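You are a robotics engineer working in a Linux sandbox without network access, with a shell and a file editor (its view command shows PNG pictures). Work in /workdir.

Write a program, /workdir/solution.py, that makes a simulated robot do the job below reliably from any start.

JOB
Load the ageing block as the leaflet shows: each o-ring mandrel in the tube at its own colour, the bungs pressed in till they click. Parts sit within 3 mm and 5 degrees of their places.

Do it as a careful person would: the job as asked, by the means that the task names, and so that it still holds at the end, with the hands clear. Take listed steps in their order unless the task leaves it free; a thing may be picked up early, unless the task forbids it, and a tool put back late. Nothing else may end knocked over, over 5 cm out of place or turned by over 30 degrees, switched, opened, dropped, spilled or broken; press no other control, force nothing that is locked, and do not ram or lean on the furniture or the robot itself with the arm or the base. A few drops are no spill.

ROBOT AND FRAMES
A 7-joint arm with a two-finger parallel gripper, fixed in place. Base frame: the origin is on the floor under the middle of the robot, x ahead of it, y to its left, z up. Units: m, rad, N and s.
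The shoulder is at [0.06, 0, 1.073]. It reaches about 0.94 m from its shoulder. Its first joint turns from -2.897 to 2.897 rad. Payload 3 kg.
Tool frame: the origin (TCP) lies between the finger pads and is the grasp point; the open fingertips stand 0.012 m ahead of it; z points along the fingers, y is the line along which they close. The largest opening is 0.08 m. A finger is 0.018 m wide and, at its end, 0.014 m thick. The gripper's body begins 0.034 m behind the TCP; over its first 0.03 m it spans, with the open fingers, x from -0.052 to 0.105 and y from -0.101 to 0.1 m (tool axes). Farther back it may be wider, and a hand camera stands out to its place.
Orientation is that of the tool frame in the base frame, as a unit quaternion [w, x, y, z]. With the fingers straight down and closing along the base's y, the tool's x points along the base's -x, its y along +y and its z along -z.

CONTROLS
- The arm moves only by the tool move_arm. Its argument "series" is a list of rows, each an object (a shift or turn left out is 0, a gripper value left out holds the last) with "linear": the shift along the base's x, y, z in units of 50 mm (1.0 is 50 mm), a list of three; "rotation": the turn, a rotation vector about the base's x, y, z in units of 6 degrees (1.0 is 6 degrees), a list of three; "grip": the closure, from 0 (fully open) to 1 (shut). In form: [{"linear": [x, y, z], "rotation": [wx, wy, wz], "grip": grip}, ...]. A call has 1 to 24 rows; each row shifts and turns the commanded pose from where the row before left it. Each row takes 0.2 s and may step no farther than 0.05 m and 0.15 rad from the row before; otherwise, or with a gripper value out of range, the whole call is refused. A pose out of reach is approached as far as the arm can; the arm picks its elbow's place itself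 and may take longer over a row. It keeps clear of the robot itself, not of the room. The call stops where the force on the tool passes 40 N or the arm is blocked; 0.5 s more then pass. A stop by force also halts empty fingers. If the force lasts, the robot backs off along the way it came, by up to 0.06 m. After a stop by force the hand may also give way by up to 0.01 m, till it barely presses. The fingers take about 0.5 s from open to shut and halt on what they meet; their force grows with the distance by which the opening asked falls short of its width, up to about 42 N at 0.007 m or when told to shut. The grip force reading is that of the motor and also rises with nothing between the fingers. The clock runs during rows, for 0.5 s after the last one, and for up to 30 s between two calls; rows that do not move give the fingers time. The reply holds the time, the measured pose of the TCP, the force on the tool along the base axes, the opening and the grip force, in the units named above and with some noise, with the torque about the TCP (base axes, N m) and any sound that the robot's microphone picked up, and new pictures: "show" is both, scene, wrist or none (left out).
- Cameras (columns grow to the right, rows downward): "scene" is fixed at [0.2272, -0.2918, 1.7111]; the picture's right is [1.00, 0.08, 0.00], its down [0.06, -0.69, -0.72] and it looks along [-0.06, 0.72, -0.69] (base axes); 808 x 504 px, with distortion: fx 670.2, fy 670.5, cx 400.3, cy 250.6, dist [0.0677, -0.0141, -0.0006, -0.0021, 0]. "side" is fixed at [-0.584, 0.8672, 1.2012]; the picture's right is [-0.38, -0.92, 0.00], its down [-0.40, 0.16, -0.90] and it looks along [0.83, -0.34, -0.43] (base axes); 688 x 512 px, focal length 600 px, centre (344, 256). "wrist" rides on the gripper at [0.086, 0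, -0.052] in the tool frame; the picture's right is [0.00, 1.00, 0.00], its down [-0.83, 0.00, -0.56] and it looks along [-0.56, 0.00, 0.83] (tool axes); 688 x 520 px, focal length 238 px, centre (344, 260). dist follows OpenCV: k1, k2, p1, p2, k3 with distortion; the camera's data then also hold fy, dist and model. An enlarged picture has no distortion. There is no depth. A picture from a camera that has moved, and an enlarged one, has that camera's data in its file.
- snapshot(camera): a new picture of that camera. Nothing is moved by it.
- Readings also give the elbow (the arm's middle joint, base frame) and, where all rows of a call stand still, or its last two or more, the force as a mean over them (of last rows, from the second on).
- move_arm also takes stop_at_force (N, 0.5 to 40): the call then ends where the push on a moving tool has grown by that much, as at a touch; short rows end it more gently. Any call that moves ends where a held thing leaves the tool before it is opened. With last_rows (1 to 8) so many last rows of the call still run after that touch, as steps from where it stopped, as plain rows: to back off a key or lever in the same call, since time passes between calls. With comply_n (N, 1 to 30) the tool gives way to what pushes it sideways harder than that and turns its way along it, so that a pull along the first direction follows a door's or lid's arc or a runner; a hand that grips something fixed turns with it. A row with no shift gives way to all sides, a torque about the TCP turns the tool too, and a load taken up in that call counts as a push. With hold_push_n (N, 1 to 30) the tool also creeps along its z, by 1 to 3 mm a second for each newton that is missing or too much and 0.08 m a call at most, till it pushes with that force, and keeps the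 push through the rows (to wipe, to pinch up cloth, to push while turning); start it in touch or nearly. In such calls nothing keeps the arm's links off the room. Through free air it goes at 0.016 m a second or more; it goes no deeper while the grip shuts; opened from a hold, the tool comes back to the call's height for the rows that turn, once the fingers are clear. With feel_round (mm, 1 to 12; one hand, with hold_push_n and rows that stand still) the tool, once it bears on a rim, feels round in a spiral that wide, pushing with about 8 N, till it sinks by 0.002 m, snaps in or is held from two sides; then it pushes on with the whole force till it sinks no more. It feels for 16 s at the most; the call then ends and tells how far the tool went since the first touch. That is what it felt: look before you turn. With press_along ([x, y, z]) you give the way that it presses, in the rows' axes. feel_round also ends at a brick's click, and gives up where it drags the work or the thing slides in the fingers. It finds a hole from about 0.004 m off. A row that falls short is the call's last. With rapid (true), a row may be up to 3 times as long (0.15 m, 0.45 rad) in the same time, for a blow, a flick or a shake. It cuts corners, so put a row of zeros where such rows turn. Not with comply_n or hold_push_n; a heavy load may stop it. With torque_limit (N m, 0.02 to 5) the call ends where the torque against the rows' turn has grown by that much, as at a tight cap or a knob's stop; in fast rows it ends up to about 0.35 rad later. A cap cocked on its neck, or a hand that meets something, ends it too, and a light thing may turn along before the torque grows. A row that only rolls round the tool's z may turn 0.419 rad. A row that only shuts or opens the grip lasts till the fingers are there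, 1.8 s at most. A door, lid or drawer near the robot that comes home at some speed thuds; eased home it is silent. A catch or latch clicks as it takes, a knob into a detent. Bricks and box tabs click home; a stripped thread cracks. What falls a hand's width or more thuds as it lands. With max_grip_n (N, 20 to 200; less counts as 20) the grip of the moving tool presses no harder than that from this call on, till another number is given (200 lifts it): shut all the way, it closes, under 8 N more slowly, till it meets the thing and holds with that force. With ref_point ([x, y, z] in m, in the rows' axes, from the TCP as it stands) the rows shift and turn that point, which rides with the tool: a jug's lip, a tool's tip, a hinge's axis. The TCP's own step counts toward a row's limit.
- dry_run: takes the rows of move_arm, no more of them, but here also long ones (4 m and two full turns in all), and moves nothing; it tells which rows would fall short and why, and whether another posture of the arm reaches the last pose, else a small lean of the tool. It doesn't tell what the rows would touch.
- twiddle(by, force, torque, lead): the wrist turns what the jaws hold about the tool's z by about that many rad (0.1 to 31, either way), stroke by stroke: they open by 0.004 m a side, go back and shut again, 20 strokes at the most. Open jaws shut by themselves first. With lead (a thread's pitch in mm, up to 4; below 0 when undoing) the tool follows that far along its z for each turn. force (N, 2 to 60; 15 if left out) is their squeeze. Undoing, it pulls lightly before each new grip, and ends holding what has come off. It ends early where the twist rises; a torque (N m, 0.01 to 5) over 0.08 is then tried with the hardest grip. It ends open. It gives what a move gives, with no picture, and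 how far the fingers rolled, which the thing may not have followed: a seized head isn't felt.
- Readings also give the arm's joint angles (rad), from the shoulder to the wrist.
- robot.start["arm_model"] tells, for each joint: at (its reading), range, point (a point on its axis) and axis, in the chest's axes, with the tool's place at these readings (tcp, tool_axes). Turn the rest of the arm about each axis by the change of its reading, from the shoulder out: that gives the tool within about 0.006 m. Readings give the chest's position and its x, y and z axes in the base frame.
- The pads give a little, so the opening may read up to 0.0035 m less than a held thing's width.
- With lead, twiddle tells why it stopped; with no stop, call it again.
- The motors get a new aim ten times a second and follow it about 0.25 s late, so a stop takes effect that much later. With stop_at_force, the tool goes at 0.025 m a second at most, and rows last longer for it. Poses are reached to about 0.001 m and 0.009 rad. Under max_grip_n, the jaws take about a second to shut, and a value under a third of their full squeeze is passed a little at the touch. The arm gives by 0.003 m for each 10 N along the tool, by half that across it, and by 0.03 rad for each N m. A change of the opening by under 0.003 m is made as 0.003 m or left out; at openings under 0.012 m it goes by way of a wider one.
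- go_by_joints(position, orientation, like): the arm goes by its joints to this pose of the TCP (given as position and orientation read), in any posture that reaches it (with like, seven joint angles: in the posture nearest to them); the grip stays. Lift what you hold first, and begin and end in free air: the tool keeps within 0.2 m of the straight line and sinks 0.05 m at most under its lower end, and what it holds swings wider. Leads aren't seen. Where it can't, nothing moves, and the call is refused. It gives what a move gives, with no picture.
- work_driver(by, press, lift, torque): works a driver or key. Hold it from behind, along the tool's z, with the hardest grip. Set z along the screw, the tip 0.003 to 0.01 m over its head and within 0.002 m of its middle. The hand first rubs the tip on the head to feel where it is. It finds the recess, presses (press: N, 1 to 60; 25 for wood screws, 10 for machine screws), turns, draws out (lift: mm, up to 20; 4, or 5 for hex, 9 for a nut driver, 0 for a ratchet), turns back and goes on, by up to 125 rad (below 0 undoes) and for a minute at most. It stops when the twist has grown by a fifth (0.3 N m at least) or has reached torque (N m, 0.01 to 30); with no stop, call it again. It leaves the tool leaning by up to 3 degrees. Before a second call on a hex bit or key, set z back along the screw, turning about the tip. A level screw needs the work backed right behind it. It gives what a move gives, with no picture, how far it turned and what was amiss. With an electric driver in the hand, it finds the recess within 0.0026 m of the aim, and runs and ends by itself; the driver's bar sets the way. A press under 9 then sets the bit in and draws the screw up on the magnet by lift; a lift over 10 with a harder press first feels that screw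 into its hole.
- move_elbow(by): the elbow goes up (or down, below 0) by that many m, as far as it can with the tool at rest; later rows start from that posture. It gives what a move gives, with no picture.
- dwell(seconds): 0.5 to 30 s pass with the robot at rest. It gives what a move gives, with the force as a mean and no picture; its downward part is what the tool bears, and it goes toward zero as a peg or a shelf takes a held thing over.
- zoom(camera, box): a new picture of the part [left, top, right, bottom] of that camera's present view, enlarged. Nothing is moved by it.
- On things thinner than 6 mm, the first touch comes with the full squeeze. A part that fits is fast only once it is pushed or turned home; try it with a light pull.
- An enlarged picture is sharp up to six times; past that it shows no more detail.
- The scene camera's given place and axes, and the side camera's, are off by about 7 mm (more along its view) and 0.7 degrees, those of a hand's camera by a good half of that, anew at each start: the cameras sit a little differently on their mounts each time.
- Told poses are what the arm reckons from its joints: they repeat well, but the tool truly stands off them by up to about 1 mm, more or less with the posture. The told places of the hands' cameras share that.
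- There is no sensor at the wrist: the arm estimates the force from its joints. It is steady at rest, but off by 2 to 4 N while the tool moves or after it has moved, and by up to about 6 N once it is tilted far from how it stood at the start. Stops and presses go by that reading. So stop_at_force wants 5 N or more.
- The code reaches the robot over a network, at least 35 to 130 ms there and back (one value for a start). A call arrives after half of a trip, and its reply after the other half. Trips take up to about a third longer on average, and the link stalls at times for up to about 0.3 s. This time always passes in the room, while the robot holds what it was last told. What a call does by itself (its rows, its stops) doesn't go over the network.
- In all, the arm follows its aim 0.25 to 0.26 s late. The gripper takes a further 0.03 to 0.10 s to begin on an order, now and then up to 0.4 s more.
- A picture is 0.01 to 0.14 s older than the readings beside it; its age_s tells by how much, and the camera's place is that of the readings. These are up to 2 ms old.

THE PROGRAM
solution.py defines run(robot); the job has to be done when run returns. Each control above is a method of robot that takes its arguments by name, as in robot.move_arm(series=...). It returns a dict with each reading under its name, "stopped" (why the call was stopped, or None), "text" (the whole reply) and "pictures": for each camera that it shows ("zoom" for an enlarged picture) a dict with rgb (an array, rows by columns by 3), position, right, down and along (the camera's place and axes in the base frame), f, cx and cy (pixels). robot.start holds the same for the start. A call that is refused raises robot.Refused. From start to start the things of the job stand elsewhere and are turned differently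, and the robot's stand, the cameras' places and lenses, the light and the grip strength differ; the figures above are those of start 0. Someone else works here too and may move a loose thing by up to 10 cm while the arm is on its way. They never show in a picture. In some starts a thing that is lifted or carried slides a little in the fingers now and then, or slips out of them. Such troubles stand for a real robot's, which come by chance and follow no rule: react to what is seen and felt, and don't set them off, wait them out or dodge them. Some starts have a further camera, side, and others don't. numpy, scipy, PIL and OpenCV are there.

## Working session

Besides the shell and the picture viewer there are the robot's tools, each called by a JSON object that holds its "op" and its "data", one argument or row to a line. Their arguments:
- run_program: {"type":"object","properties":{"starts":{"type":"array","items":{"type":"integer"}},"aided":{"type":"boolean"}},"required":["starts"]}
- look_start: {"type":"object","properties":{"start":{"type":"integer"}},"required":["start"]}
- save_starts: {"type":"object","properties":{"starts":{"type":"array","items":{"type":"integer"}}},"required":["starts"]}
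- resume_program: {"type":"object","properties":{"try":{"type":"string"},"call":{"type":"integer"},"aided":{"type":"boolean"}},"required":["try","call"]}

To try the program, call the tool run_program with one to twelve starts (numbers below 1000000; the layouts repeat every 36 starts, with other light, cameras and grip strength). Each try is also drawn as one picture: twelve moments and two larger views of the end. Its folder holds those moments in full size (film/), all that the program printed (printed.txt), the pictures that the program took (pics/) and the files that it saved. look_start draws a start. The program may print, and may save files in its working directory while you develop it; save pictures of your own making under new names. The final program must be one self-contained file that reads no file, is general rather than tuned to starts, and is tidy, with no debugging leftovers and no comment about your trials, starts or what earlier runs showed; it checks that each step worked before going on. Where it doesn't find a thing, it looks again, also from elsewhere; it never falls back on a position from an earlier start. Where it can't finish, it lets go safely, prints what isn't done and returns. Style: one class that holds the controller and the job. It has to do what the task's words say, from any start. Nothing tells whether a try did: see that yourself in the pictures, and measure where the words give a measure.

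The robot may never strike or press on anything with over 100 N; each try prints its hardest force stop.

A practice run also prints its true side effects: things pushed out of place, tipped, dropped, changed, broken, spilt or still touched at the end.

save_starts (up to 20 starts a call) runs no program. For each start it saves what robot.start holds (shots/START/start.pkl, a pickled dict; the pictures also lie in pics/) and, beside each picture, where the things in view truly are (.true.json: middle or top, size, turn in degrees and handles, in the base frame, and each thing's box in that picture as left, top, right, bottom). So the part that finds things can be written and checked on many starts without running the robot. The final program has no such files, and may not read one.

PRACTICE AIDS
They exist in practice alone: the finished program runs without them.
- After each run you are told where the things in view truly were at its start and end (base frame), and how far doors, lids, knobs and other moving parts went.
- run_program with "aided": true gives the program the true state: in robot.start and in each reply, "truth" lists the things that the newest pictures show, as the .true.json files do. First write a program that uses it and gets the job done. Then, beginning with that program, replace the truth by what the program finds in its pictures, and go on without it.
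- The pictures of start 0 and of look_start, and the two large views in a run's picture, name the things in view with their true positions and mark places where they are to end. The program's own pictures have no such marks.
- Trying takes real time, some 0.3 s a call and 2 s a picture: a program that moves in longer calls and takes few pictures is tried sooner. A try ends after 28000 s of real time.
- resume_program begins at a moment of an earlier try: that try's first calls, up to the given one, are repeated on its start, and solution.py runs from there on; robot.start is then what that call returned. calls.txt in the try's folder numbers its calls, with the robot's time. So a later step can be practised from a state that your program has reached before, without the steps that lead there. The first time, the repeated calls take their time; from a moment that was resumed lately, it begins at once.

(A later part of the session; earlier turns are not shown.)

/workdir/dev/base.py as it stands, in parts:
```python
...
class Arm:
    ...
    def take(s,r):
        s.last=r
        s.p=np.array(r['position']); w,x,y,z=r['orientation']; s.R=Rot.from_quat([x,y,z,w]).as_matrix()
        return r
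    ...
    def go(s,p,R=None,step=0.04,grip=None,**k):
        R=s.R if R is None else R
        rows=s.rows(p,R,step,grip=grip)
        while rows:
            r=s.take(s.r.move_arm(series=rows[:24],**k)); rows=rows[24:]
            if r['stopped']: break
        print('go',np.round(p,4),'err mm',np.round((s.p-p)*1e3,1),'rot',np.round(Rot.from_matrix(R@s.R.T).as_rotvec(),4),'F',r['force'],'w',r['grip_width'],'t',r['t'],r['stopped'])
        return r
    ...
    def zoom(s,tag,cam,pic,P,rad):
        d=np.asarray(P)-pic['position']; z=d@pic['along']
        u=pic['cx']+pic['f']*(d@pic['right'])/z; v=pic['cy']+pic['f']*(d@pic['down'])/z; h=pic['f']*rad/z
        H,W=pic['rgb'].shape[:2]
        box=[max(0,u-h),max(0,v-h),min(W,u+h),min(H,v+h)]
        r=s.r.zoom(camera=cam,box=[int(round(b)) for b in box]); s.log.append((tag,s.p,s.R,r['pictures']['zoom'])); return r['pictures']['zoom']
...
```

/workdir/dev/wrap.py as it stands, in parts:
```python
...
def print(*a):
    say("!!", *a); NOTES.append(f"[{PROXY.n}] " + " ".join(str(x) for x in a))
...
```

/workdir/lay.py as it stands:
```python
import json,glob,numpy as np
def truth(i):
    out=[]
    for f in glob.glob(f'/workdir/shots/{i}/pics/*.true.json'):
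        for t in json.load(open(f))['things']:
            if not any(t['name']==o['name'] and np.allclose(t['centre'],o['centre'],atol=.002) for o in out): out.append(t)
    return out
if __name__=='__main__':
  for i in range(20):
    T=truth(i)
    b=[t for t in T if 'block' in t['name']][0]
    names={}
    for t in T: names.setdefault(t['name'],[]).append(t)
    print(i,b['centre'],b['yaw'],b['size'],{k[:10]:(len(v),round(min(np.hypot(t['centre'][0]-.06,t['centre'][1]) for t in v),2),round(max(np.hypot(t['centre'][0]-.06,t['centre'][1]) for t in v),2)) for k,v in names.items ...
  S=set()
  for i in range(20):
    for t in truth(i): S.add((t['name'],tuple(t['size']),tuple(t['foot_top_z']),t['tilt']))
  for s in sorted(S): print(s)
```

```bash
cd /workdir && cat src/50_spot.py src/55_plan.py
```

```text
def make_box(pose, low, high):
    return Record(pose=pose, low=np.array(low, float), high=np.array(high, float))


def block_box(pose):
    return make_box(pose, BLOCK_SIZE * [-0.5, -0.5, -1], BLOCK_SIZE * [0.5, 0.5, 0])


def leaflet_box(x, y, yaw, bench):
    """The leaflet's face, by the middle of its lower edge and the way it looks."""
    pose = make_pose([x, y, bench], UP * yaw) @ make_pose([0, 0, 0], [0, -LEAFLET_LEAN, 0])
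    return make_box(pose, [-3 * MM, -LEAFLET_WIDTH / 2, 0], [0, LEAFLET_WIDTH / 2, LEAFLET_LENGTH])


def holder_box(name, pose):
    half = HOLDER_WIDTHS[name] / 2
    return make_box(pose, [-half, -half, 0], [half, half, HOLDER_HEIGHT])


def box_distance(box, points):
    local = apply(np.linalg.inv(box.pose), points)
    return np.linalg.norm(local - np.clip(local, box.low, box.high), axis=-1)


def open_pixels(view, boxes):
    """A mask of the picture: one where neither the hand nor one of the boxes shows."""
    height, width = view.log.shape[:2]
    pixels = lattice(np.arange(0, height, 4), np.arange(0, width, 4))[:, ::-1] + 1.5
    ends = view.eye + np.c_[(pixels - view.centre) / view.focal, np.ones(len(pixels))] @ view.axes
    covered = hidden_by_hand(view, ends)
    for box in boxes:
        to_box = np.linalg.inv(box.pose)
        covered |= behind_boxes(apply(to_box, view.eye), apply(to_box, ends), box.low[None], box.high[None])
    mask = (~covered).reshape(-1, (width + 3) // 4).astype(np.float32)
    return cv2.resize(mask, None, fx=4, fy=4)[:height, :width]


def bench_colour(views, block):
    """The colour of the bench: the palest and bluest of what lies round the block."""
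    points = apply(block, lattice(span(0.2, 0.01), span(0.12, 0.01), [-BLOCK_SIZE[2]]))
    colours = []
    for view in views:
        pixels = project(view, points)
        colours.append(sample(view.log, pixels)[sample(open_pixels(view, [block_box(block)]), pixels) > 0.99])
    colours = np.concatenate(colours)
    paleness = colours @ SHADE_AXES.T @ [1, -3, -3]
    return np.median(colours[paleness > np.percentile(paleness, 60)], axis=0)


def shade_map(view, bench, name):
    """How much each pixel is of the named shade, from 0 to 1."""
    middle, spread = (np.array(values, np.float32) for values in SHADES[name])
    off = ((cv2.GaussianBlur(view.log, (0, 0), 0.8) - bench) @ SHADE_AXES.T - middle) / spread
    return 1 / (1 + np.einsum("...c,...c", off, off) ** 2 / 2)


def spot_leaflet(views, bench, block):
    """The leaflet's face, found by the step from card to anything else along its outline."""
    height = block[2, 3] - BLOCK_SIZE[2]
    masks = [open_pixels(view, [block_box(block)]) for view in views]
    layers = [np.dstack([shade_map(view, bench, "card") * mask, mask]) for view, mask in zip(views, masks)]
    across, upward = np.linspace(-0.47, 0.47, 10) * LEAFLET_WIDTH, np.linspace(0.05, 0.95, 6) * LEAFLET_LENGTH
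    sides = [(lattice([0], across, [0]), -UP), (lattice([0], across, [LEAFLET_LENGTH]), UP)]
    sides += [(lattice([0], [side * LEAFLET_WIDTH / 2], upward), [0, side, 0]) for side in (-1, 1)]
    best = np.array([*block[:2, 3] + heading(bearing(block[:3, 3]))[:2] * 0.1, bearing(block[:3, 3]) + np.pi])
    for reach, step, swing in ((0.3, 20 * MM, 75 * DEG), (24 * MM, 6 * MM, 9 * DEG), (6 * MM, 2 * MM, 2 * DEG)):
        border = [np.vstack([points + side * 0.8 * step * np.array(out) for points, out in sides]) for side in (-1, 1)]
        places = lattice(span(reach, step), span(reach, step), [0])
        scores = {}
        for yaw in best[2] + span(swing, step / 0.2):
            points = apply(leaflet_box(*best[:2], yaw, height).pose, np.array(border)) + places[:, None, None]
            steps = 0
            for view, layer in zip(views, layers):
                inside, outside = sample(layer, project(view, points)).transpose(1, 0, 2, 3)
                steps = steps + (inside[..., 0] * outside[..., 1] - outside[..., 0] * inside[..., 1]).mean(1) / len(views)
            scores[(*best[:2] + places[steps.argmax(), :2], yaw)] = steps.max()
        best = np.array(max(scores, key=scores.get))
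    return leaflet_box(*best, height)


def make_chart(views, bench, middle, reach, height, boxes):
    """Views of the bench, to be laid over one another on a grid; what the boxes hide doesn't count."""
    steps = span(reach, CELL)
    return Record(views=views, bench=bench, cells=lattice(steps, steps, [0]).reshape(len(steps), -1, 3)
                  + [*middle[:2], height], masks=[open_pixels(view, boxes) for view in views])


def agreement(chart, name, heights):
    """For each cell, how well all views show a shade at these heights over it."""
    total, weight = 0.0, 1e-6
    for view, mask in zip(chart.views, chart.masks):
        layer = np.dstack([np.log(shade_map(view, chart.bench, name) + 0.3) * mask, mask])
        for height in heights:
            values = sample(layer, project(view, chart.cells + UP * height))
            total, weight = total + values[..., 0], weight + values[..., 1]
    return (np.exp(total / weight) - 0.3) * ramp(weight / len(heights), 0.2, 0.8)


def stands_out(level, distance, radius, rim):
    """A map's mean where `distance` is under the radius, less its mean in a rim round that."""
    inside, around = distance <= radius, (distance > radius + CELL) & (distance <= radius + CELL + rim)
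    return cv2.filter2D(level.astype(np.float32), -1, inside / inside.sum() - around / around.sum())


def confirm(views, edges_in, pose, sweep):
    """The twist of a pose that the edges in all views bear out best: (pose, edge support)."""
    poses = shifted(pose, pose[:3, 3], sweep)
    total, weight = 0.0, 1e-6
    for view in views:
        edges = edges_in(view)
        if len(edges.points) >= 10:
            share = edges.weight.sum() / np.linalg.norm(pose[:3, 3] - view.eye) ** 2
            sparse = some_edges(edges, slice(None, None, len(edges.points) // 120 + 1))
            total, weight = total + share * edge_support(view, sparse, poses, 1 * MM), weight + share
    support = np.broadcast_to(total / weight, len(poses))
    return poses[support.argmax()], support.max()


def confirm_part(views, part, reach, floor=0.0):
    """Moves a part to where the views show it best, and notes their support as its score."""
    part.pose, part.score = confirm(views, lambda view: visible_edges(view, part, part.pose, floor), part.pose,
                                    level_sweep(reach, 1.5 * MM))
    return part


def spot_standing(chart, kind, colour):
    """The upright parts of a kind that the views suggest by their shade, each with its edge support."""
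    model = KINDS[kind]
    level = agreement(chart, colour or model.shade, model.body)
    score = stands_out(level, np.hypot(*np.meshgrid(span(0.04, CELL), span(0.04, CELL))), model.core, 9 * MM)
    parts = [make_part(kind, make_pose(chart.cells[i, j]), colour) for i, j in peaks(score, 0.07, 5)[:14]]
    return [confirm_part(chart.views, part, 21 * MM if kind == "tube" else 9 * MM) for part in parts]


def holder_edges(name):
    """The border of a holder's top, and the holes of the rack."""
    half, radial = HOLDER_WIDTHS[name] / 2, heading(np.arange(12) * 30 * DEG)
    groups = []
    for outward in heading(np.arange(4) * 90 * DEG):
        points = (outward + np.linspace(-0.9, 0.9, 14)[:, None] * np.cross(UP, outward)) * half + UP * HOLDER_HEIGHT
        groups.append(make_edges(points, np.cross(UP, outward), outward, np.zeros(3), 1.0))
    for middle in lattice(*[[-RACK_PITCH / 2, RACK_PITCH / 2]] * 2, [HOLDER_HEIGHT]) if name == "rack" else []:
        groups.append(make_edges(middle + radial * 16 * MM, np.cross(UP, radial), radial, unit(TINTS["black"]), 1.0))
    return join_edges(groups)


def spot_holder(chart, name, taken):
    """A square holder that is clear of the boxes in `taken`, or None."""
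    level = agreement(chart, "slate", [HOLDER_HEIGHT])
    x, y = np.meshgrid(span(0.1, CELL), span(0.1, CELL), indexing="ij")
    yaws = np.arange(0, 90, 5) * DEG
    distances = [np.maximum(np.abs(x * np.cos(yaw) + y * np.sin(yaw)), np.abs(y * np.cos(yaw) - x * np.sin(yaw)))
                 for yaw in yaws]
    scores = np.array([stands_out(level, distance, HOLDER_WIDTHS[name] / 2, 12 * MM) for distance in distances])
    edges = holder_edges(name)
    sweep = lattice(span(12 * MM, 2 * MM), span(12 * MM, 2 * MM), [0], [0], [0], span(12 * DEG, 3 * DEG))
    best = (None, 0.45)
    for i, j in peaks(scores.max(0), 0.1, 8)[:8]:
        start = make_pose(chart.cells[i, j], UP * yaws[scores[:, i, j].argmax()])
        pose, support = confirm(chart.views, lambda view: unhidden(view, edges, start), start, sweep)
        if support > best[1] and all(box_distance(box, pose[:3, 3]) > 25 * MM for box in taken):
            best = (holder_box(name, pose), support)
    return best[0]


def box_points(box, step, margin=0.0):
    """Points all over a box that is grown by a margin."""
    low, high = box.low - margin, box.high + margin
    points = lattice(*[np.linspace(a, b, int(np.ceil((b - a) / step)) + 1) for a, b in zip(low, high)])
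    return apply(box.pose, points[(np.isclose(points, low) | np.isclose(points, high)).any(1)])


@functools.cache
def hull_points(kind):
    """Points all round a part, in its own frame."""
    length = KINDS[kind].length
    rings = [[[0.0, 0.0, length]]]
    for height in np.linspace(0, length, int(length / (6 * MM)) + 2):
        row = round(height * 1e4) + 10
        radius = section(kind)[max(row - 25, 0): row + 25].any(0).nonzero()[0].max() * 1e-4 + 0.3 * MM
        rings.append(heading(np.arange(12) * 30 * DEG) * radius + UP * height)
    return np.concatenate(rings)


def clearance(pose, low, high, points, floor):
    """How far boxes that ride with a pose stay from the points and from the floor; negative inside."""
    local = apply(np.linalg.inv(pose), points)
    local = local[((local > low.min(0) - 0.03) & (local < high.max(0) + 0.03)).all(1)][:, None]
    lowest = apply(pose, (low + high) / 2)[:, 2] - (high - low) / 2 @ np.abs(pose[2, :3])
    return np.maximum(low - local, local - high).max(-1).min(initial=min(0.03, lowest.min() - floor))


def part_bounds(kind):
    radius = KINDS[kind].radius
    return np.array([[-radius, -radius, 0.0]]), np.array([[radius, radius, KINDS[kind].length]])


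def stretch(tool):
    """How far the wrist is from the shoulder."""
    offset = apply(tool, [0, 0, -WRIST_BEHIND]) - SHOULDER
    return np.hypot(offset @ tool[:3, 2], np.linalg.norm(np.cross(offset, tool[:3, 2])) - WRIST_ASIDE)


def wrist_turn(tool):
    """How far the camera is turned from the robot's side, within the range of the last joint."""
    yaw = np.arctan2(tool[0, 1], -tool[1, 1])
    return wrap(yaw - bearing(tool[:3, 3]) - np.pi - np.mean(WRIST_RANGE)) + np.mean(WRIST_RANGE)


def facing(position, turn=0.0, lean=0.0):
    """The tool's pose at a position, with the camera turned that far from the robot's side."""
    return make_pose(position, tool_axes(bearing(position) + np.pi + turn, lean))


def pose_cost(tool, opening, obstacles, floor):
    """How awkward a pose is for the arm; infinite where it can't be reached or the hand doesn't fit."""
    turn = wrist_turn(tool)
    if not (WRIST_RANGE[0] < turn < WRIST_RANGE[1] and stretch(tool) < WRIST_REACH and tool[2, 2] < -0.45):
        return np.inf
    room = clearance(tool, *hand_boxes(opening), obstacles, floor - 10 * MM)
    if room < 1 * MM or clearance(tool, *hand_boxes(opening), obstacles[:0], floor) < 1 * MM:
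        return np.inf
    return (6 * ramp(room, 12 * MM, 0) ** 2 + (turn / (150 * DEG)) ** 2 + 8 * (1 + tool[2, 2])
            + 1.5 * ramp(stretch(tool), WRIST_REACH - 0.04, WRIST_REACH))


def line(start, goal, step):
    """Poses along the straight way between two poses that are turned alike, or nearly."""
    shift, turn = goal[:3, 3] - start[:3, 3], Rotation.from_matrix(goal[:3, :3] @ start[:3, :3].T).as_rotvec()
    count = int(max(np.linalg.norm(shift) / step, np.linalg.norm(turn) / ROW_TURN)) + 1
    return list(shifted(start, start[:3, 3], np.arange(1, count + 1)[:, None] / count * np.r_[shift, turn]))


def arc(start, goal, step):
    """Poses along a way that swings round the robot and keeps the last joint within its range."""
    ends = np.array([[np.hypot(*(pose[:3, 3] - SHOULDER)[:2]), bearing(pose[:3, 3]), pose[2, 3], wrist_turn(pose)]
                     for pose in (start, goal)])
    leans = [Rotation.from_matrix(facing(pose[:3, 3], wrist_turn(pose))[:3, :3].T @ pose[:3, :3]).as_rotvec()
             for pose in (start, goal)]
    change = ends[1] - ends[0]
    length = np.linalg.norm(change[:3] * [1, ends[:, 0].max(), 1])
    turn = np.hypot(change[1] + change[3], np.linalg.norm(leans[1] - leans[0]))
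    poses = []
    for share in np.linspace(0, 1, int(max(length / step, turn / ROW_TURN)) + 2)[1:]:
        radius, angle, height, turn = ends[0] + share * change
        position = SHOULDER * [1, 1, 0] + heading(angle) * radius + UP * height
        poses.append(facing(position, turn) @ make_pose([0, 0, 0], leans[0] + share * (leans[1] - leans[0])))
    return poses


def rows_along(start, poses):
    """The rows of move_arm that lead through the poses."""
    return [{"linear": ((pose[:3, 3] - last[:3, 3]) / (50 * MM)).tolist(),
             "rotation": (Rotation.from_matrix(pose[:3, :3] @ last[:3, :3].T).as_rotvec() / (6 * DEG)).tolist()}
            for last, pose in zip([start] + poses, poses)]
```

```bash
cd /workdir && cat src/60_ctrl.py src/90_run.py
```

```text
class BlockLoader:
    """Drives the arm and does the job. A step that goes wrong raises RuntimeError and is tried anew."""

    def __init__(self, robot):
        self.robot = robot
        self.snapped = False
        self.note(robot.start)
        picture = robot.start["pictures"]["wrist"]
        self.camera_axes = make_view(picture).axes @ self.tool[:3, :3]
        self.mount = np.zeros(6)
        self.bench, self.bench_colour = USUAL_BENCH_HEIGHT, None
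        self.block = self.leaflet = None
        self.holders, self.parts = {}, []
        self.held = self.grip = None

    # Moving

    def note(self, reply):
        """Takes over the readings of a reply."""
        w, x, y, z = reply["orientation"]
        self.tool = make_pose(reply["position"], Rotation.from_quat([x, y, z, w]).as_matrix())
        self.opening = reply["grip_width"]
        self.snapped |= any(sound in str(reply.get("heard")) for sound in ("snap", "click"))
        return reply

    def follow(self, poses, opening=None, from_row=0, **options):
        """Takes the tool through the poses; returns why it was stopped, if it was."""
        rows = rows_along(self.tool, poses)
        if opening is not None:
            rows[from_row]["grip"] = 1 - opening / FULL_OPENING
        for first in range(0, len(rows), 24):
            stopped = self.note(self.robot.move_arm(series=rows[first: first + 24], **options))["stopped"]
            if self.held and self.opening < 0.5 * KINDS[self.held.kind].width:
                kind, self.held = self.held.kind, None
                raise RuntimeError(f"the {kind} slipped out of the fingers")
            if stopped:
                return stopped
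        return None

    def glide(self, poses, opening=None, from_row=0):
        """Moves through free air and comes to rest."""
        stopped = self.follow(poses + poses[-1:] * 2, opening, from_row)
        if stopped:
            raise RuntimeError(stopped)

    def settle(self, goal):
        """Goes straight to a nearby pose, and corrects what the arm falls short by."""
        for _ in range(4):
            self.glide(line(self.tool, goal, 10 * MM))
            if np.linalg.norm((self.tool - goal)[:2, 3]) < 0.5 * MM:
                break

    def lower(self, depth, step):
        """Goes straight down till the tool touches something; returns whether it did."""
        return bool(self.follow(line(self.tool, raised(self.tool, -depth), step), stop_at_force=8))

    def set_fingers(self, opening):
        self.follow([self.tool], opening)

    def obstacles(self, without=()):
        """Points on everything that is known to stand on the bench."""
        groups = [np.zeros((0, 3))]
        if self.leaflet:
            groups += [box_points(self.leaflet, 15 * MM, 5 * MM), box_points(block_box(self.block), 9 * MM)]
        groups += [box_points(holder, 9 * MM, 1 * MM) for holder in self.holders.values()]
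        groups += [apply(part.pose, hull_points(part.kind)) for part in self.parts
                   if not any(part is other for other in without)]
        return np.concatenate(groups)

    def travel(self, goal, opening=None):
        """Goes up, across at the least height at which the way is clear, and down to the goal."""
        obstacles, hand = self.obstacles(), hand_boxes(max(self.opening, opening or 0))
        for height in max(self.tool[2, 3], goal[2, 3]) + np.arange(0, 0.4, 0.015):
            start, end = (raised(pose, height - pose[2, 3]) for pose in (self.tool, goal))
            way = arc(start, end, 10 * MM)
            if all(clearance(pose, *hand, obstacles, self.bench) > 12 * MM for pose in way) and (not self.held or all(
                    clearance(pose @ self.grip, *part_bounds(self.held.kind), obstacles, self.bench) > 12 * MM
                    for pose in way)):
                break
        rise = line(self.tool, start, 25 * MM) + [start]
        self.glide(rise + arc(start, end, ROW_SHIFT) + [end] + line(end, goal, 25 * MM), opening, len(rise))

    def can_reach(self, poses):
        """Whether the arm can go to these poses, one after the other."""
        way = []
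        for start, goal in zip([self.tool] + poses, poses):
            way += arc(start, goal, 0.15)[::-1][::6][::-1]
        return "fall short" not in self.robot.dry_run(series=rows_along(self.tool, way)[:24])["text"].split(":")[0]

    # Looking

    def look(self):
        return hand_view(self.robot.snapshot(camera="wrist")["pictures"]["wrist"], self.tool, self.opening, self.mount)

    def zoom(self, middle, radius):
        """An enlarged picture of what lies within a radius of a point."""
        picture = self.robot.start["pictures"]["wrist"]
        local = self.camera_axes @ (apply(np.linalg.inv(self.tool), middle) - CAMERA_MOUNT - self.mount[:3])
        size = np.array(picture["rgb"].shape[1::-1])
        half = min(picture["f"] * radius / local[2], size[1] / 2)
        pixel = np.clip([picture["cx"], picture["cy"]] + picture["f"] * local[:2] / local[2], half, size - half)
        reply = self.robot.zoom(camera="wrist", box=[int(round(edge)) for edge in (*pixel - half, *pixel + half)])
        return hand_view(reply["pictures"]["zoom"], self.tool, self.opening, self.mount)

    def overhead(self, angle, radius, turn=0.0):
        """A pose for a view from above, at a bearing and distance from the shoulder."""
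        return facing(SHOULDER * [1, 1, 0] + heading(angle) * min(radius, 0.74) + UP * (self.bench + OVERHEAD), turn)

    def find_block(self):
        """Looks for the block where the fixed cameras suggest it, then all round the robot."""
        top = self.bench + BLOCK_SIZE[2]
        hints = [spot_block(make_view(picture), top) for picture in self.robot.start["pictures"].values()]
        places = [pose[:3, 3] - SHOULDER for likeness, pose in sorted(hints, key=lambda hint: -hint[0]) if likeness > 0.5]
        places += [heading(bearing(self.tool[:3, 3]) + turn) * 0.55 for turn in np.array([0, -45, 45, -90, 90]) * DEG]
        for place in places:
            goal = self.overhead(np.arctan2(place[1], place[0]), np.hypot(*place[:2]))
            if self.can_reach([goal]):
                self.travel(goal, FULL_OPENING)
                likeness, pose = spot_block(self.look(), top)
                if likeness > 0.6:
                    self.block = pose
                    return
        raise RuntimeError("the block is nowhere to be seen")

    def tour(self, swing):
        """Views of the bench from a near and a far arc; the last but one is from over the block."""
        angle, radius = bearing(self.block[:3, 3]), np.hypot(*(self.block[:3, 3] - SHOULDER)[:2])
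        near, far = np.clip(radius - 0.2, 0.36, 0.44), radius + 0.03
        side = 1 if bearing(self.tool[:3, 3]) > angle else -1
        views = []
        for distance, share in ((near, 1), (near, 0), (near, -1), (far, -0.8), (far, 0), (far, 0.8)):
            self.travel(self.overhead(angle + side * share * swing, distance), FULL_OPENING)
            views.append(self.look())
        return views

    def calibrate_camera(self):
        """Measures the block from several sides, and with that how the camera sits on the hand."""
        middle, outward = self.block[:3, 3], heading(bearing(self.block[:3, 3]))
        views, poses = [], []
        for turn, lean, back, height in ((0, 0, 30, 170), (70, 0, 50, 150), (0, 25, 80, 150), (-70, 0, 50, 150),
                                         (0, -15, 30, 140)):
            goal = facing(middle - outward * back * MM + UP * height * MM, turn * DEG, lean * DEG)
            if pose_cost(goal, FULL_OPENING, self.obstacles(), self.bench) < np.inf:
                self.travel(goal)
                view = self.zoom(middle, 0.105)
                pose, support = fit_block(view, self.block, 16 * MM, loose=True)
                if support > 0.6:
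                    views.append(view)
                    poses.append(pose)
        if len(views) < 3:
            raise RuntimeError("the block can't be measured")
        mount, block = calibrate(views, poses)
        if min(edge_support(view, unhidden(view, block_edges(), block), block[None], 0.25 * MM)[0] for view in views) < 0.6:
            raise RuntimeError("the views of the block don't agree")
        self.mount, self.block, self.bench = mount, block, block[2, 3] - BLOCK_SIZE[2]

    def loaded(self, kind=None, station=None):
        return [part for part in self.parts if part.station is not None
                and kind in (None, part.kind) and station in (None, part.station)]

    def block_bounds(self):
        """A box round the block with all that is in it."""
        box = block_box(self.block)
        box.high[2] = max([axis_point(part, KINDS[part.kind].length)[2] - self.block[2, 3] for part in self.loaded()],
                          default=0.0)
        return box

    def measure_block(self, view, search):
        """Follows the block, with what is in it, if it has been moved; returns whether the view shows it."""
        holes = [station for station in range(4) if not self.loaded("tube", station)]
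        pose, support = fit_block(view, self.block, 4 * MM, holes)
        if support < 0.5 and search:
            likeness, spotted = spot_block(view, self.block[2, 3])
            if likeness > 0.4:
                pose, support = fit_block(view, spotted, 10 * MM, holes)
        if support < 0.5:
            return False
        move = pose @ np.linalg.inv(self.block)
        holes = apply(self.block, lattice(STATION_X, [HOLE_Y], [0.0]))
        if np.abs(apply(move, holes) - holes).max() > 2.5 * MM:
            self.block = pose
            for part in self.loaded():
                part.pose = move @ part.pose
        return True

    def read_bench(self, views):
        """Finds the leaflet, the holders and the loose parts in the views."""
        if not any(self.measure_block(view, True) for view in sorted(
                views, key=lambda view: np.linalg.norm(view.eye - self.block[:3, 3]))):
            raise RuntimeError("the block is no longer to be seen")
        self.leaflet = spot_leaflet(views, self.bench_colour, self.block)
        chart = make_chart(views, self.bench_colour, self.block[:3, 3], 0.6, self.bench, [self.block_bounds(), self.leaflet])
        self.holders, self.parts = {}, self.loaded()
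        for name in HOLDER_WIDTHS:
            holder = spot_holder(chart, name, self.holders.values())
            if holder:
                self.holders[name] = holder
        for kind, colours in (("tube", [None]), ("mandrel", STATIONS), ("bung", [None]), ("pipe", [None])):
            for colour in colours:
                wanted = (1 if colour else 4) - sum(part.colour == colour for part in self.loaded(kind))
                if wanted:
                    self.adopt(self.pipes_in_stand(views) if kind == "pipe" else spot_standing(chart, kind, colour), wanted)

    def pipes_in_stand(self, views):
        if "stand" not in self.holders:
            return []
        feet = apply(self.holders["stand"].pose, lattice(*[[-PIPE_PITCH / 2, PIPE_PITCH / 2]] * 2, [5 * MM]))
        return [confirm_part(views, make_part("pipe", make_pose(foot)), 4.5 * MM, self.bench + HOLDER_HEIGHT)
                for foot in feet]

    def adopt(self, candidates, wanted):
        """Adds the best of the candidates to the known parts."""
        for part in sorted(candidates, key=lambda part: -part.score):
            middle = middle_of(part)
            if (wanted and part.score > 0.8 * KINDS[part.kind].sure and stretch(facing(middle)) < WRIST_REACH + 0.17
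                    and min(box_distance(box, middle) for box in (self.block_bounds(), self.leaflet)) > 5 * MM
                    and all(np.linalg.norm((middle - middle_of(other))[:2]) > 20 * MM for other in self.parts)):
                if "rack" in self.holders and box_distance(self.holders["rack"], part.pose[:3, 3]) < 1 * MM:
                    part.pose = raised(part.pose, 4 * MM)
                self.parts.append(part)
                wanted -= 1

    def get_bearings(self):
        """Finds the block, calibrates the camera on it and maps the bench."""
        self.find_block()
        views = self.tour(30 * DEG)
        self.bench_colour = bench_colour(views, self.block)
        self.leaflet = spot_leaflet(views, self.bench_colour, self.block)
        self.calibrate_camera()
        for view in views:
            aim_view(view, self.mount)
        self.read_bench(views)

    def check_bench(self, view):
        """Raises where the view shows bare bench in the place of a known thing."""
        bare = shade_map(view, self.bench_colour, "bench") * open_pixels(view, [self.block_bounds(), self.leaflet])
        things = [(part.kind, apply(part.pose, KINDS[part.kind].body[:, None] * UP)) for part in self.parts
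                  if part.station is None and part.kind != "pipe"]
        things += [(name, apply(box.pose, lattice(*[[-0.01, 0.01]] * 2, [HOLDER_HEIGHT])))
                   for name, box in self.holders.items()]
        for name, points in things:
            if np.linalg.norm(points[0] - view.eye) < 0.4 and sample(bare, project(view, points)).mean() > 0.6:
                raise RuntimeError(f"the {name} has been moved")

    def measure(self, part, reach):
        """Measures a loose part from close by."""
        view = self.zoom(middle_of(part), KINDS[part.kind].length / 2 + 20 * MM)
        sunk = any(box_distance(holder, part.pose[:3, 3]) < 1 * MM for holder in self.holders.values())
        pose, support = fit_standing(view, part, reach, self.bench + HOLDER_HEIGHT if sunk else 0.0, 0.7 * MM)
        if support < KINDS[part.kind].sure:
            raise RuntimeError(f"the {part.kind} isn't where it was")
        part.pose = pose

    # Planning

    def seat(self, kind, station):
        """Where a part's foot belongs."""
        return apply(self.block, [STATION_X[station], HOLE_Y, KINDS[kind].seat])

    def release_pose(self, kind, station, grip, yaw):
        """The tool's pose when it lets go: at the seat, or as near as the fingers may come to the tube."""
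        tool = make_pose(self.seat(kind, station), UP * yaw) @ np.linalg.inv(grip)
        if kind == "mandrel":
            rim = self.block[2, 3] + KINDS[kind].entry
            low, high = (corners[-2:] for corners in hand_boxes(KINDS[kind].width))
            tool = raised(tool, 2.5 * MM - clearance(tool, low, high, np.zeros((0, 3)), rim))
        return tool

    def placings(self, kind, station, grip):
        """The tool's poses for setting a part in, with their costs, cheapest first."""
        obstacles = self.obstacles(self.loaded(station=station))
        options = []
        for yaw in np.arange(0, 360, 10) * DEG:
            tool = self.release_pose(kind, station, grip, yaw)
            in_line = (tool[:3, 1] @ self.block[:3, 1]) ** 4
            options.append((pose_cost(tool, KINDS[kind].width + RELEASE_GAP, obstacles, self.bench) + in_line, tool))
        return sorted((option for option in options if option[0] < np.inf), key=lambda option: option[0])

    def choose_grasp(self, kind, station):
        """The part to take next for a station, and its pose in the fingers."""
        colour = STATIONS[station] if kind == "mandrel" else None
        candidates = [part for part in self.parts if (part.kind, part.colour, part.station) == (kind, colour, None)]
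        if not candidates:
            raise RuntimeError(f"no {kind} is to be seen")
        model, options = KINDS[kind], []
        surroundings = [self.obstacles([part]) for part in candidates]
        for lean in np.array([0, 12, -12, 24, -24, 35, -35, 45, -45]) * DEG:
            if options and min(option[0] for option in options) < 16 * (1 - np.cos(lean)):
                break
            placings = self.placings(kind, station, np.linalg.inv(make_pose(UP * model.hold, tool_axes(0.0, lean))))
            for (part, obstacles), yaw in itertools.product(zip(candidates, surroundings), np.arange(0, 360, 10) * DEG):
                tool = part.pose @ make_pose(UP * model.hold, tool_axes(yaw, lean))
                cost = pose_cost(tool, model.width + GRASP_GAP, obstacles, self.bench) if placings else np.inf
                if cost < np.inf:
                    options.append((cost + placings[0][0], part, tool, placings[0][1]))
        options.sort(key=lambda option: option[0])
        for _, part, tool, release in options[:3] + options[3:60:4]:
            if self.can_reach([raised(tool, 0.05), tool, raised(release, 0.08), release]):
                return part, np.linalg.inv(part.pose) @ tool
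        raise RuntimeError(f"no {kind} can be reached")

    # Handling

    def pick(self, part, hold):
        """Takes a loose part with the tool at the pose `hold` in the part's frame."""
        model = KINDS[part.kind]
        axes = (part.pose @ hold)[:3, :3]
        above = model.length - model.hold + FINGERTIP + 28 * MM

        def grasp():
            return make_pose(apply(part.pose, hold[:3, 3]), axes)

        self.travel(raised(grasp(), above), model.width + GRASP_GAP)
        self.check_bench(self.look())
        self.measure(part, 8 * MM)
        self.glide(line(self.tool, raised(grasp(), above - 20 * MM), 10 * MM))
        if self.lower(self.tool[2, 3] - grasp()[2, 3], 5 * MM):
            raise RuntimeError(f"the fingers met something on the way to the {part.kind}")
        self.settle(grasp())
        self.measure(part, 3 * MM)
        if np.linalg.norm((self.tool - grasp())[:2, 3]) > 1.2 * MM:
            self.settle(grasp())
        grip = np.linalg.inv(self.tool) @ part.pose
        self.set_fingers(0.0)
        if not 0.7 * model.width < self.opening < model.width + 2 * MM:
            self.set_fingers(model.width + GRASP_GAP)
            raise RuntimeError(f"the fingers didn't close on the {part.kind}")
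        self.parts = [other for other in self.parts if other is not part]
        self.held, self.grip = part, between_pads(grip)

    def sight(self, station):
        """Measures the held part and its way in from one picture; returns the middle of that opening."""
        part, model = self.held, KINDS[self.held.kind]
        entry = self.seat(part.kind, station) + UP * (model.entry - model.seat)
        top = apply(self.tool @ self.grip, UP * model.length)
        view = self.zoom(0.45 * top + 0.55 * entry, np.linalg.norm(top - entry) / 2 + 18 * MM)
        self.grip = follow_grip(view, part, self.grip)
        view.load = (part.kind, self.tool @ self.grip)
        if part.kind == "tube":
            holes = [index for index in range(4) if not self.loaded("tube", index)]
            pose, support = fit_block(view, self.block, 3 * MM, holes)
            found = apply(pose, [STATION_X[station], HOLE_Y, 0])
        else:
            under = self.loaded("bung" if part.kind == "pipe" else "tube", station)[0]
            pose, support = fit_seated(view, under, self.block)
            found = apply(pose, UP * KINDS[under.kind].length)
        return found if support > 0.25 and np.linalg.norm((found - entry)[:2]) < 4 * MM else entry

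    def insert(self, station):
        """Carries the held part to its station and lowers it in."""
        kind, model = self.held.kind, KINDS[self.held.kind]
        placings = self.placings(kind, station, self.grip)
        if not placings:
            raise RuntimeError(f"there is no room for the hand at the {STATIONS[station]} station")
        release = placings[0][1]
        for attempt in range(4):
            foot = (release @ self.grip)[2, 3]
            self.travel(raised(release, self.block[2, 3] + model.entry + 28 * MM - foot))
            if not self.measure_block(self.look(), True):
                raise RuntimeError("the block isn't where it was")
            entry = self.sight(station)
            self.settle(plumb(self.tool, self.grip, entry + UP * 6 * MM))
            release = self.release_pose(kind, station, self.grip, yaw_of(self.tool @ self.grip))
            self.snapped = False
            self.lower(self.tool[2, 3] - release[2, 3] + 3 * MM * (kind != "mandrel"), 2.5 * MM)
            if self.tool[2, 3] - release[2, 3] < (9 if kind == "bung" else 3) * MM:
                return
        raise RuntimeError(f"the {kind} won't go in")

    def press(self):
        """Pushes the held bung till it clicks, then takes the load off."""
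        for step in (1.5 * MM, 3 * MM, 6 * MM):
            aim = self.tool[2, 3]
            while not self.snapped and self.tool[2, 3] - aim < 35 * MM:
                count = 3 if step < 2 * MM else 6
                aim -= count * step
                if self.follow([raised(self.tool, -step * (index + 1)) for index in range(count)]):
                    aim = self.tool[2, 3]
                    break
            self.follow(line(self.tool, raised(self.tool, self.tool[2, 3] - aim), 5 * MM))
            if self.snapped:
                return
        raise RuntimeError("the bung doesn't click")

    def let_go(self, station):
        """Opens the fingers, draws them off and checks that the part sits in its place."""
        part, model = self.held, KINDS[self.held.kind]
        self.held, part.station = None, station
        part.pose = make_pose(self.seat(part.kind, station))
        self.set_fingers(model.width + RELEASE_GAP)
        self.parts.append(part)
        top = max(axis_point(other, KINDS[other.kind].length)[2] for other in self.loaded(station=station))
        self.glide(line(self.tool, raised(self.tool, top + 45 * MM - self.tool[2, 3]), 12 * MM))
        view = self.zoom(np.r_[part.pose[:2, 3], top - 20 * MM], 45 * MM)
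        pose, support = fit_seated(view, part, self.block, 2 * MM)
        if support > 0.25 and np.linalg.norm((pose - part.pose)[:3, 3]) < 3 * MM:
            part.pose[:2, 3] = apply(pose, UP * model.length)[:2]

    # The job

    def load(self, kind, station):
        """Sets one part into a station; returns whether that worked."""
        for attempt in range(6):
            try:
                if attempt:
                    self.read_bench(self.tour((30 + 12 * (attempt % 3)) * DEG))
                if not self.held:
                    self.pick(*self.choose_grasp(kind, station))
                self.insert(station)
                if kind == "bung":
                    self.press()
                self.let_go(station)
                return True
            except RuntimeError as trouble:
                print(f"{STATIONS[station]} station, {kind}: {trouble}")
                if self.held:
                    raise
        return False

    def do_job(self):
        self.get_bearings()
        for depth, kind in enumerate(KINDS):
            for station in range(4):
                if len(self.loaded(station=station)) == depth:
                    self.load(kind, station)
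        self.travel(self.overhead(bearing(self.block[:3, 3]), 0.45), FULL_OPENING)


def run(robot):
    BlockLoader(robot).do_job()
```

```bash
cd /workdir && cat dev/wrap.py dev/lib.py dev/base.py dev/mont.py && cat solution.py | tail -80 && cat runs/009_start0/calls.txt | sed -n '225,275p'
```

```text
import pickle, time, traceback
np.set_printoptions(precision=1, suppress=True, linewidth=200)
LOG = []
LINES = []
def say(*a):
    LINES.append(" ".join(str(x) for x in a))

class Proxy:
    def __init__(s, robot):
        s._r = robot; s.start = robot.start; s.Refused = robot.Refused; s.n = 0; s.texts = []; s.truth = robot.start.get("truth"); s.t = 0
    def __getattr__(s, name):
        f = getattr(s._r, name)
        def g(**k):
            r = f(**k); s.n += 1
            if r.get("truth"): s.truth = r["truth"]
            s.t = r.get("t", s.t)
            s.texts.append(f"#{s.n} {name} { {a: (len(b) if a == 'series' else b) for a, b in k.items()} } " + " | ".join(f"{a}={r[a]}" for a in r if a not in ("text", "pictures", "truth", "chest position", "chest axes", "elbow", "moment", "orientation") and r[a] is not None and not a.startswith("joints allow")))
            if name == "dry_run": s.texts.append(r["text"])
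            if r.get("heard"): say("   heard", r["heard"], "call", s.n)
            if r.get("stopped") and "as much as was asked" not in r["stopped"]: say("   STOP", s.n, r["stopped"][:150])
            return r
        return g

def _wrapfit(name):
    f = globals()[name]
    def g(view, *a, **k):
        import copy
        a0 = copy.deepcopy(a)
        pose, sup = f(view, *a, **k)
        LOG.append((name, view.call, view.tool, view.opening, view.mount, view.load, a0, k, pose, sup))
        if name == "fit_held":
            G = np.linalg.inv(view.tool) @ pose; L = [0, 0, KINDS[a[0].kind].length]
            say(f"   held#{view.call} {sup:.2f} dfoot", (G - a[1])[:3, 3] * 1e3, "dtop", (apply(G, L) - apply(a[1], L)) * 1e3)
        elif name == "fit_standing":
            L = [0, 0, KINDS[a[0].kind].length]
            say(f"   {a[0].kind}#{view.call} {sup:.2f} dfoot", (pose - a0[0].pose)[:3, 3] * 1e3, "dtop", (apply(pose, L) - apply(a0[0].pose, L)) * 1e3)
        else:
            say(f"   block#{view.call} {sup:.2f} d", (pose - a0[0])[:3, 3] * 1e3)
        return pose, sup
    globals()[name] = g
for _n in ("fit_held", "fit_standing", "fit_block"): _wrapfit(_n)

class Probe(BlockLoader):
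    def tag(s, v):
        v.call = s.robot.n; v.mount = s.mount; LOG.append(("view", v.call, v.tool, v.opening)); return v
    def look(s): return s.tag(super().look())
    def zoom(s, *a): return s.tag(super().zoom(*a))
    def read_bench(s, views):
        LOG.append(("read_bench", [v.call for v in views], s.mount, s.block, s.bench_colour, pickle.loads(pickle.dumps([vars(p) for p in s.loaded()]))))
        super().read_bench(views)
        say("bench", list(s.holders), " ".join(f"{(p.colour or p.kind)[:3]}{'' if p.pose[2,2]>.9 else '~'}:{p.score:.2f}" for p in s.parts if p.station is None), "mount", s.mount[:3] * 1e3, "z", round(s.bench, 4))
    def choose_grasp(s, kind, station):
        t = time.time(); part, hold = super().choose_grasp(kind, station); tool = part.pose @ hold
        say(f"{kind} {station} call {s.robot.n} t {s.robot.t}: at", (part.pose[:3, 3] * 1e3).round(), "turn", round(wrist_turn(tool) / DEG), "lean", round(np.arcsin(-tool[2, 0]) / DEG), "plan s", round(time.time() - t, 1))
        return part, hold
    def insert(s, station):
        r = super().insert(station)
        kind = s.held.kind
        say("   in: turn", round(wrist_turn(s.tool) / DEG), "foot-seat", ((s.tool @ s.grip)[:3, 3] - s.seat(kind, station)) * 1e3, "w", s.opening)
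        return r
    def press(s):
        super().press()
        say("   pressed: foot z", round(((s.tool @ s.grip)[2, 3] - s.seat("bung", 0)[2]) * 1e3, 1))

def print(*a):
    say("!!", *a); NOTES.append(f"[{PROXY.n}] " + " ".join(str(x) for x in a))
NOTES = []

def run(robot):
    global PROXY
    import builtins
    PROXY = Proxy(robot); t = time.time(); job = Probe(PROXY)
    try:
        job.do_job()
    except Exception:
        NOTES.append(traceback.format_exc()[-900:])
    open("detail.txt", "w").write("\n".join(LINES + NOTES)); open("texts.txt", "w").write("\n".join(PROXY.texts))
    pickle.dump(LOG, open("log.pkl", "wb"))
    builtins.print("\n".join(NOTES[-12:])); builtins.print("loaded", len(job.loaded()), "calls", PROXY.n, "real", round(time.time() - t))
import glob,sys,pickle
sys.path.insert(0,'/workdir'); sys.path.insert(0,'/workdir/dev')
for _f in sorted(glob.glob('/workdir/src/*.py')): exec(compile(open(_f).read(),_f,'exec'))
from mont import mont
from lay import truth
np.set_printoptions(precision=3,suppress=True,linewidth=160)
def lview(l,mount=np.zeros(6),opening=.08):
    return hand_view(l[3],make_pose(l[1],l[2]),opening,mount)
def rgb_of(view): return np.clip(np.exp(view.log)-12+.5,0,255).astype(np.uint8)
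def draw(img,view,pts,col=(255,0,255),r=1):
    for u in project(view,np.asarray(pts).reshape(-1,3)):
        if np.abs(u).max()<5000: cv2.circle(img,(int(round(u[0]*16)),int(round(u[1]*16))),int(r*16),col,-1,cv2.LINE_AA,4)
    return img
SETS=[37,2,3,4,5,6,7,11,12,13]
def load(s): return pickle.load(open(f'/workdir/runs/008_start{s}/log.pkl','rb'))
def kind_of(t): return {'ageing tube':'tube','o-ring mandrel':'mandrel','vent pipe':'pipe','bored bung':'bung'}.get(t['name'])
def truth_parts(T):
    out=[];k=0
    for t in T:
        if not kind_of(t): continue
        p=make_part(kind_of(t),make_pose([*t['centre'][:2],t['foot_top_z'][0]]))
        if p.kind=='mandrel': p.colour=STATIONS[k]; k+=1
        out.append(p)
    return out
def overlay(view,part,pose,**k):
    img=rgb_of(view); e=visible_edges(view,part,pose,**k); P=apply(pose,e.points); t=e.tint.any(1)
    draw(img,view,P[t],(255,0,255),1.3); draw(img,view,P[~t],(255,255,0),1.3); return img
import numpy as np, cv2, pickle, time
from scipy.spatial.transform import Rotation as Rot
def toolR(yaw, lean=0.0):
    x=np.array([np.cos(yaw),np.sin(yaw),0]); z=np.array([0,0,-1.0]); y=np.cross(z,x)
    return np.column_stack([x,y,z])@Rot.from_rotvec([0,-lean,0]).as_matrix()
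class Arm:
    def __init__(s,robot):
        s.r=robot; s.take(robot.start); s.log=[]
    def take(s,r):
        s.last=r
        s.p=np.array(r['position']); w,x,y,z=r['orientation']; s.R=Rot.from_quat([x,y,z,w]).as_matrix()
        return r
    def rows(s,p,R,step=0.04,turn=0.12,grip=None):
        d=np.asarray(p)-s.p; w=Rot.from_matrix(R@s.R.T).as_rotvec()
        n=max(1,int(np.ceil(max(np.linalg.norm(d)/step,np.linalg.norm(w)/turn))))
        row={'linear':(d/n/0.05).tolist(),'rotation':(np.degrees(w)/n/6).tolist()}
        if grip is not None: row['grip']=grip
        return [dict(row) for _ in range(n)]
    def go(s,p,R=None,step=0.04,grip=None,**k):
        R=s.R if R is None else R
        rows=s.rows(p,R,step,grip=grip)
        while rows:
            r=s.take(s.r.move_arm(series=rows[:24],**k)); rows=rows[24:]
            if r['stopped']: break
        print('go',np.round(p,4),'err mm',np.round((s.p-p)*1e3,1),'rot',np.round(Rot.from_matrix(R@s.R.T).as_rotvec(),4),'F',r['force'],'w',r['grip_width'],'t',r['t'],r['stopped'])
        return r
    def grip(s,g,**k):
        r=s.take(s.r.move_arm(series=[{'grip':g}],**k)); print('grip',r['grip_width'],r['finger_force'],r['force'],r['t']); return r
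    def snap(s,tag,cam='wrist'):
        r=s.r.snapshot(camera=cam); s.log.append((tag,s.p,s.R,r['pictures'][cam])); return r['pictures'][cam]
    def zoom(s,tag,cam,pic,P,rad):
        d=np.asarray(P)-pic['position']; z=d@pic['along']
        u=pic['cx']+pic['f']*(d@pic['right'])/z; v=pic['cy']+pic['f']*(d@pic['down'])/z; h=pic['f']*rad/z
        H,W=pic['rgb'].shape[:2]
        box=[max(0,u-h),max(0,v-h),min(W,u+h),min(H,v+h)]
        r=s.r.zoom(camera=cam,box=[int(round(b)) for b in box]); s.log.append((tag,s.p,s.R,r['pictures']['zoom'])); return r['pictures']['zoom']
    def save(s):
        pickle.dump(s.log,open('log.pkl','wb'))
import sys
from PIL import Image
def mont(files,out,cols=2,w=688):
    ims=[Image.open(f).convert('RGB') if isinstance(f,str) else Image.fromarray(f) for f in files]
    ims=[i.resize((w,int(i.height*w/i.width))) if i.width!=w else i for i in ims]
    h=max(i.height for i in ims); rows=(len(ims)+cols-1)//cols
    W=Image.new('RGB',(w*cols,h*rows))
    for k,i in enumerate(ims): W.paste(i,((k%cols)*w,(k//cols)*h))
    W.save(out)
if __name__=='__main__':
    mont(sys.argv[4:],sys.argv[1],int(sys.argv[2]),int(sys.argv[3]))
import numpy as np, cv2, pickle, time
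from scipy.spatial.transform import Rotation as Rot
def toolR(yaw, lean=0.0):
    x=np.array([np.cos(yaw),np.sin(yaw),0]); z=np.array([0,0,-1.0]); y=np.cross(z,x)
    return np.column_stack([x,y,z])@Rot.from_rotvec([0,-lean,0]).as_matrix()
class Arm:
    def __init__(s,robot):
        s.r=robot; s.take(robot.start); s.log=[]
    def take(s,r):
        s.last=r
        s.p=np.array(r['position']); w,x,y,z=r['orientation']; s.R=Rot.from_quat([x,y,z,w]).as_matrix()
        return r
    def rows(s,p,R,step=0.04,turn=0.12,grip=None):
        d=np.asarray(p)-s.p; w=Rot.from_matrix(R@s.R.T).as_rotvec()
        n=max(1,int(np.ceil(max(np.linalg.norm(d)/step,np.linalg.norm(w)/turn))))
        row={'linear':(d/n/0.05).tolist(),'rotation':(np.degrees(w)/n/6).tolist()}
        if grip is not None: row['grip']=grip
        return [dict(row) for _ in range(n)]
    def go(s,p,R=None,step=0.04,grip=None,**k):
        R=s.R if R is None else R
        rows=s.rows(p,R,step,grip=grip)
        while rows:
            r=s.take(s.r.move_arm(series=rows[:24],**k)); rows=rows[24:]
            if r['stopped']: break
        pass
        return r
    def grip(s,g,**k):
        r=s.take(s.r.move_arm(series=[{'grip':g}],**k)); print('grip',r['grip_width'],r['finger_force'],r['force'],r['t']); return r
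    def snap(s,tag,cam='wrist'):
        r=s.r.snapshot(camera=cam); s.log.append((tag,s.p,s.R,r['pictures'][cam])); return r['pictures'][cam]
    def zoom(s,tag,cam,pic,P,rad):
        d=np.asarray(P)-pic['position']; z=d@pic['along']
        u=pic['cx']+pic['f']*(d@pic['right'])/z; v=pic['cy']+pic['f']*(d@pic['down'])/z; h=pic['f']*rad/z
        H,W=pic['rgb'].shape[:2]
        box=[max(0,u-h),max(0,v-h),min(W,u+h),min(H,v+h)]
        r=s.r.zoom(camera=cam,box=[int(round(b)) for b in box]); s.log.append((tag,s.p,s.R,r['pictures']['zoom'])); return r['pictures']['zoom']
    def save(s):
        pickle.dump(s.log,open('log.pkl','wb'))
def run(robot):
    a=Arm(robot)
    def tr(r): return [((np.array(t['centre'])*1e3).round().astype(int).tolist(),t['yaw']) for t in r.get('truth',[]) if 'mandrel' not in t['name'] and np.hypot(*(np.array(t['centre'][:2])-a.p[:2]))<.01]
    p0=a.p.copy(); R0=a.R.copy()
    for yaw in (0,-5,30,35,40,45,50,55,60,65,70):
        R=Rot.from_rotvec([0,0,np.radians(yaw)]).as_matrix()@R0; p=p0+np.array([.0003,.0005,0])
        a.go(p,R); a.go(p,R)
        r=a.take(robot.move_arm(series=[{'linear':[0,0,-.03]}]*16,stop_at_force=8))
        z=robot.zoom(camera='wrist',box=[244,240,444,420])
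        print(yaw,(a.p*1e3).round(1),r['force'],r['grip_width'],r.get('heard'),tr(z),end=' ')
        a.go([a.p[0],a.p[1],p0[2]],step=.005)
        z=robot.zoom(camera='wrist',box=[244,240,444,420]); T=tr(z); print('up',T[0])
        if T[0][0][2]>790: break
225 381.5 s move_arm
226 381.7 s snapshot
227 386.1 s move_arm
228 386.2 s snapshot
229 390.5 s move_arm
230 390.6 s snapshot
231 394.1 s move_arm
232 394.2 s snapshot
233 395.9 s move_arm
234 396.0 s snapshot
235 401.0 s move_arm
236 401.1 s snapshot
237 406.0 s move_arm
238 406.1 s snapshot
239 408.8 s dry_run
240 414.2 s move_arm
241 416.5 s move_arm
242 416.6 s snapshot
243 416.7 s zoom
244 418.4 s move_arm
245 420.1 s move_arm
246 421.3 s move_arm
247 421.4 s zoom
248 422.5 s move_arm
249 426.9 s move_arm
250 427.0 s snapshot
251 427.2 s zoom
252 428.9 s move_arm
253 431.6 s move_arm
254 432.8 s move_arm
255 434.1 s move_arm
256 435.3 s move_arm
257 436.5 s move_arm
258 437.8 s move_arm
259 438.6 s move_arm
260 440.6 s move_arm
261 441.5 s move_arm
262 442.9 s move_arm
263 443.7 s move_arm
```

View /workdir/start0/pics/000_scene.png

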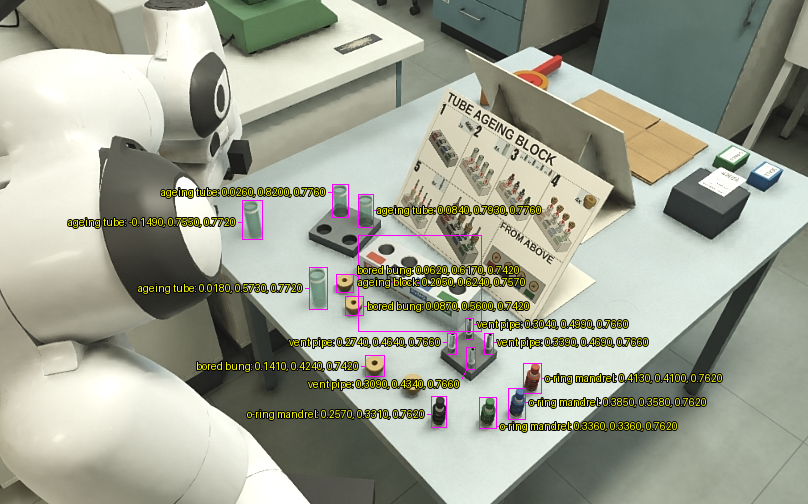

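```bash
cd /workdir && cat dev/base.py | sed "s/^        print('go'.*/        pass/" > /tmp/base_q.py && cat /tmp/base_q.py > solution.py && cat >> solution.py <<'EOF'
def run(robot):
    a=Arm(robot)
    def tr(r): return [((np.array(t['centre'])*1e3).round(1).tolist(),t['yaw']) for t in r.get('truth',[]) if 'mandrel' not in t['name'] and np.hypot(*(np.array(t['centre'][:2])-a.p[:2]))<.01]
    def show(tag,r):
        z=robot.zoom(camera='wrist',box=[244,240,444,420])
        print(tag,(a.p*1e3).round(1),r['force'],r['moment'][2],r['grip_width'],r.get('heard'),tr(z))
    p0=a.p.copy(); R0=a.R.copy()
    p=p0+np.array([.0003,.0005,0])
    R=Rot.from_rotvec([0,0,np.radians(35)]).as_matrix()@R0
    a.go(p,R); r=a.go(p,R); show('over',r)
    r=a.take(robot.move_arm(series=[{'linear':[0,0,-.03]}]*16,stop_at_force=8)); show('down',r)
    for k in range(8):
        r=a.take(robot.move_arm(series=[{'rotation':[0,0,1]}])); show(f'twist {6*k+6}',r)
        if r.get('heard'): break
    for k in range(8):
        if r.get('heard'): break
        r=a.take(robot.move_arm(series=[{'linear':[0,0,-.03]}]*2)); show(f'press {3*k+3}',r)
        if r['stopped']: print(r['stopped']); break
EOF
```

```text
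(no output)
```

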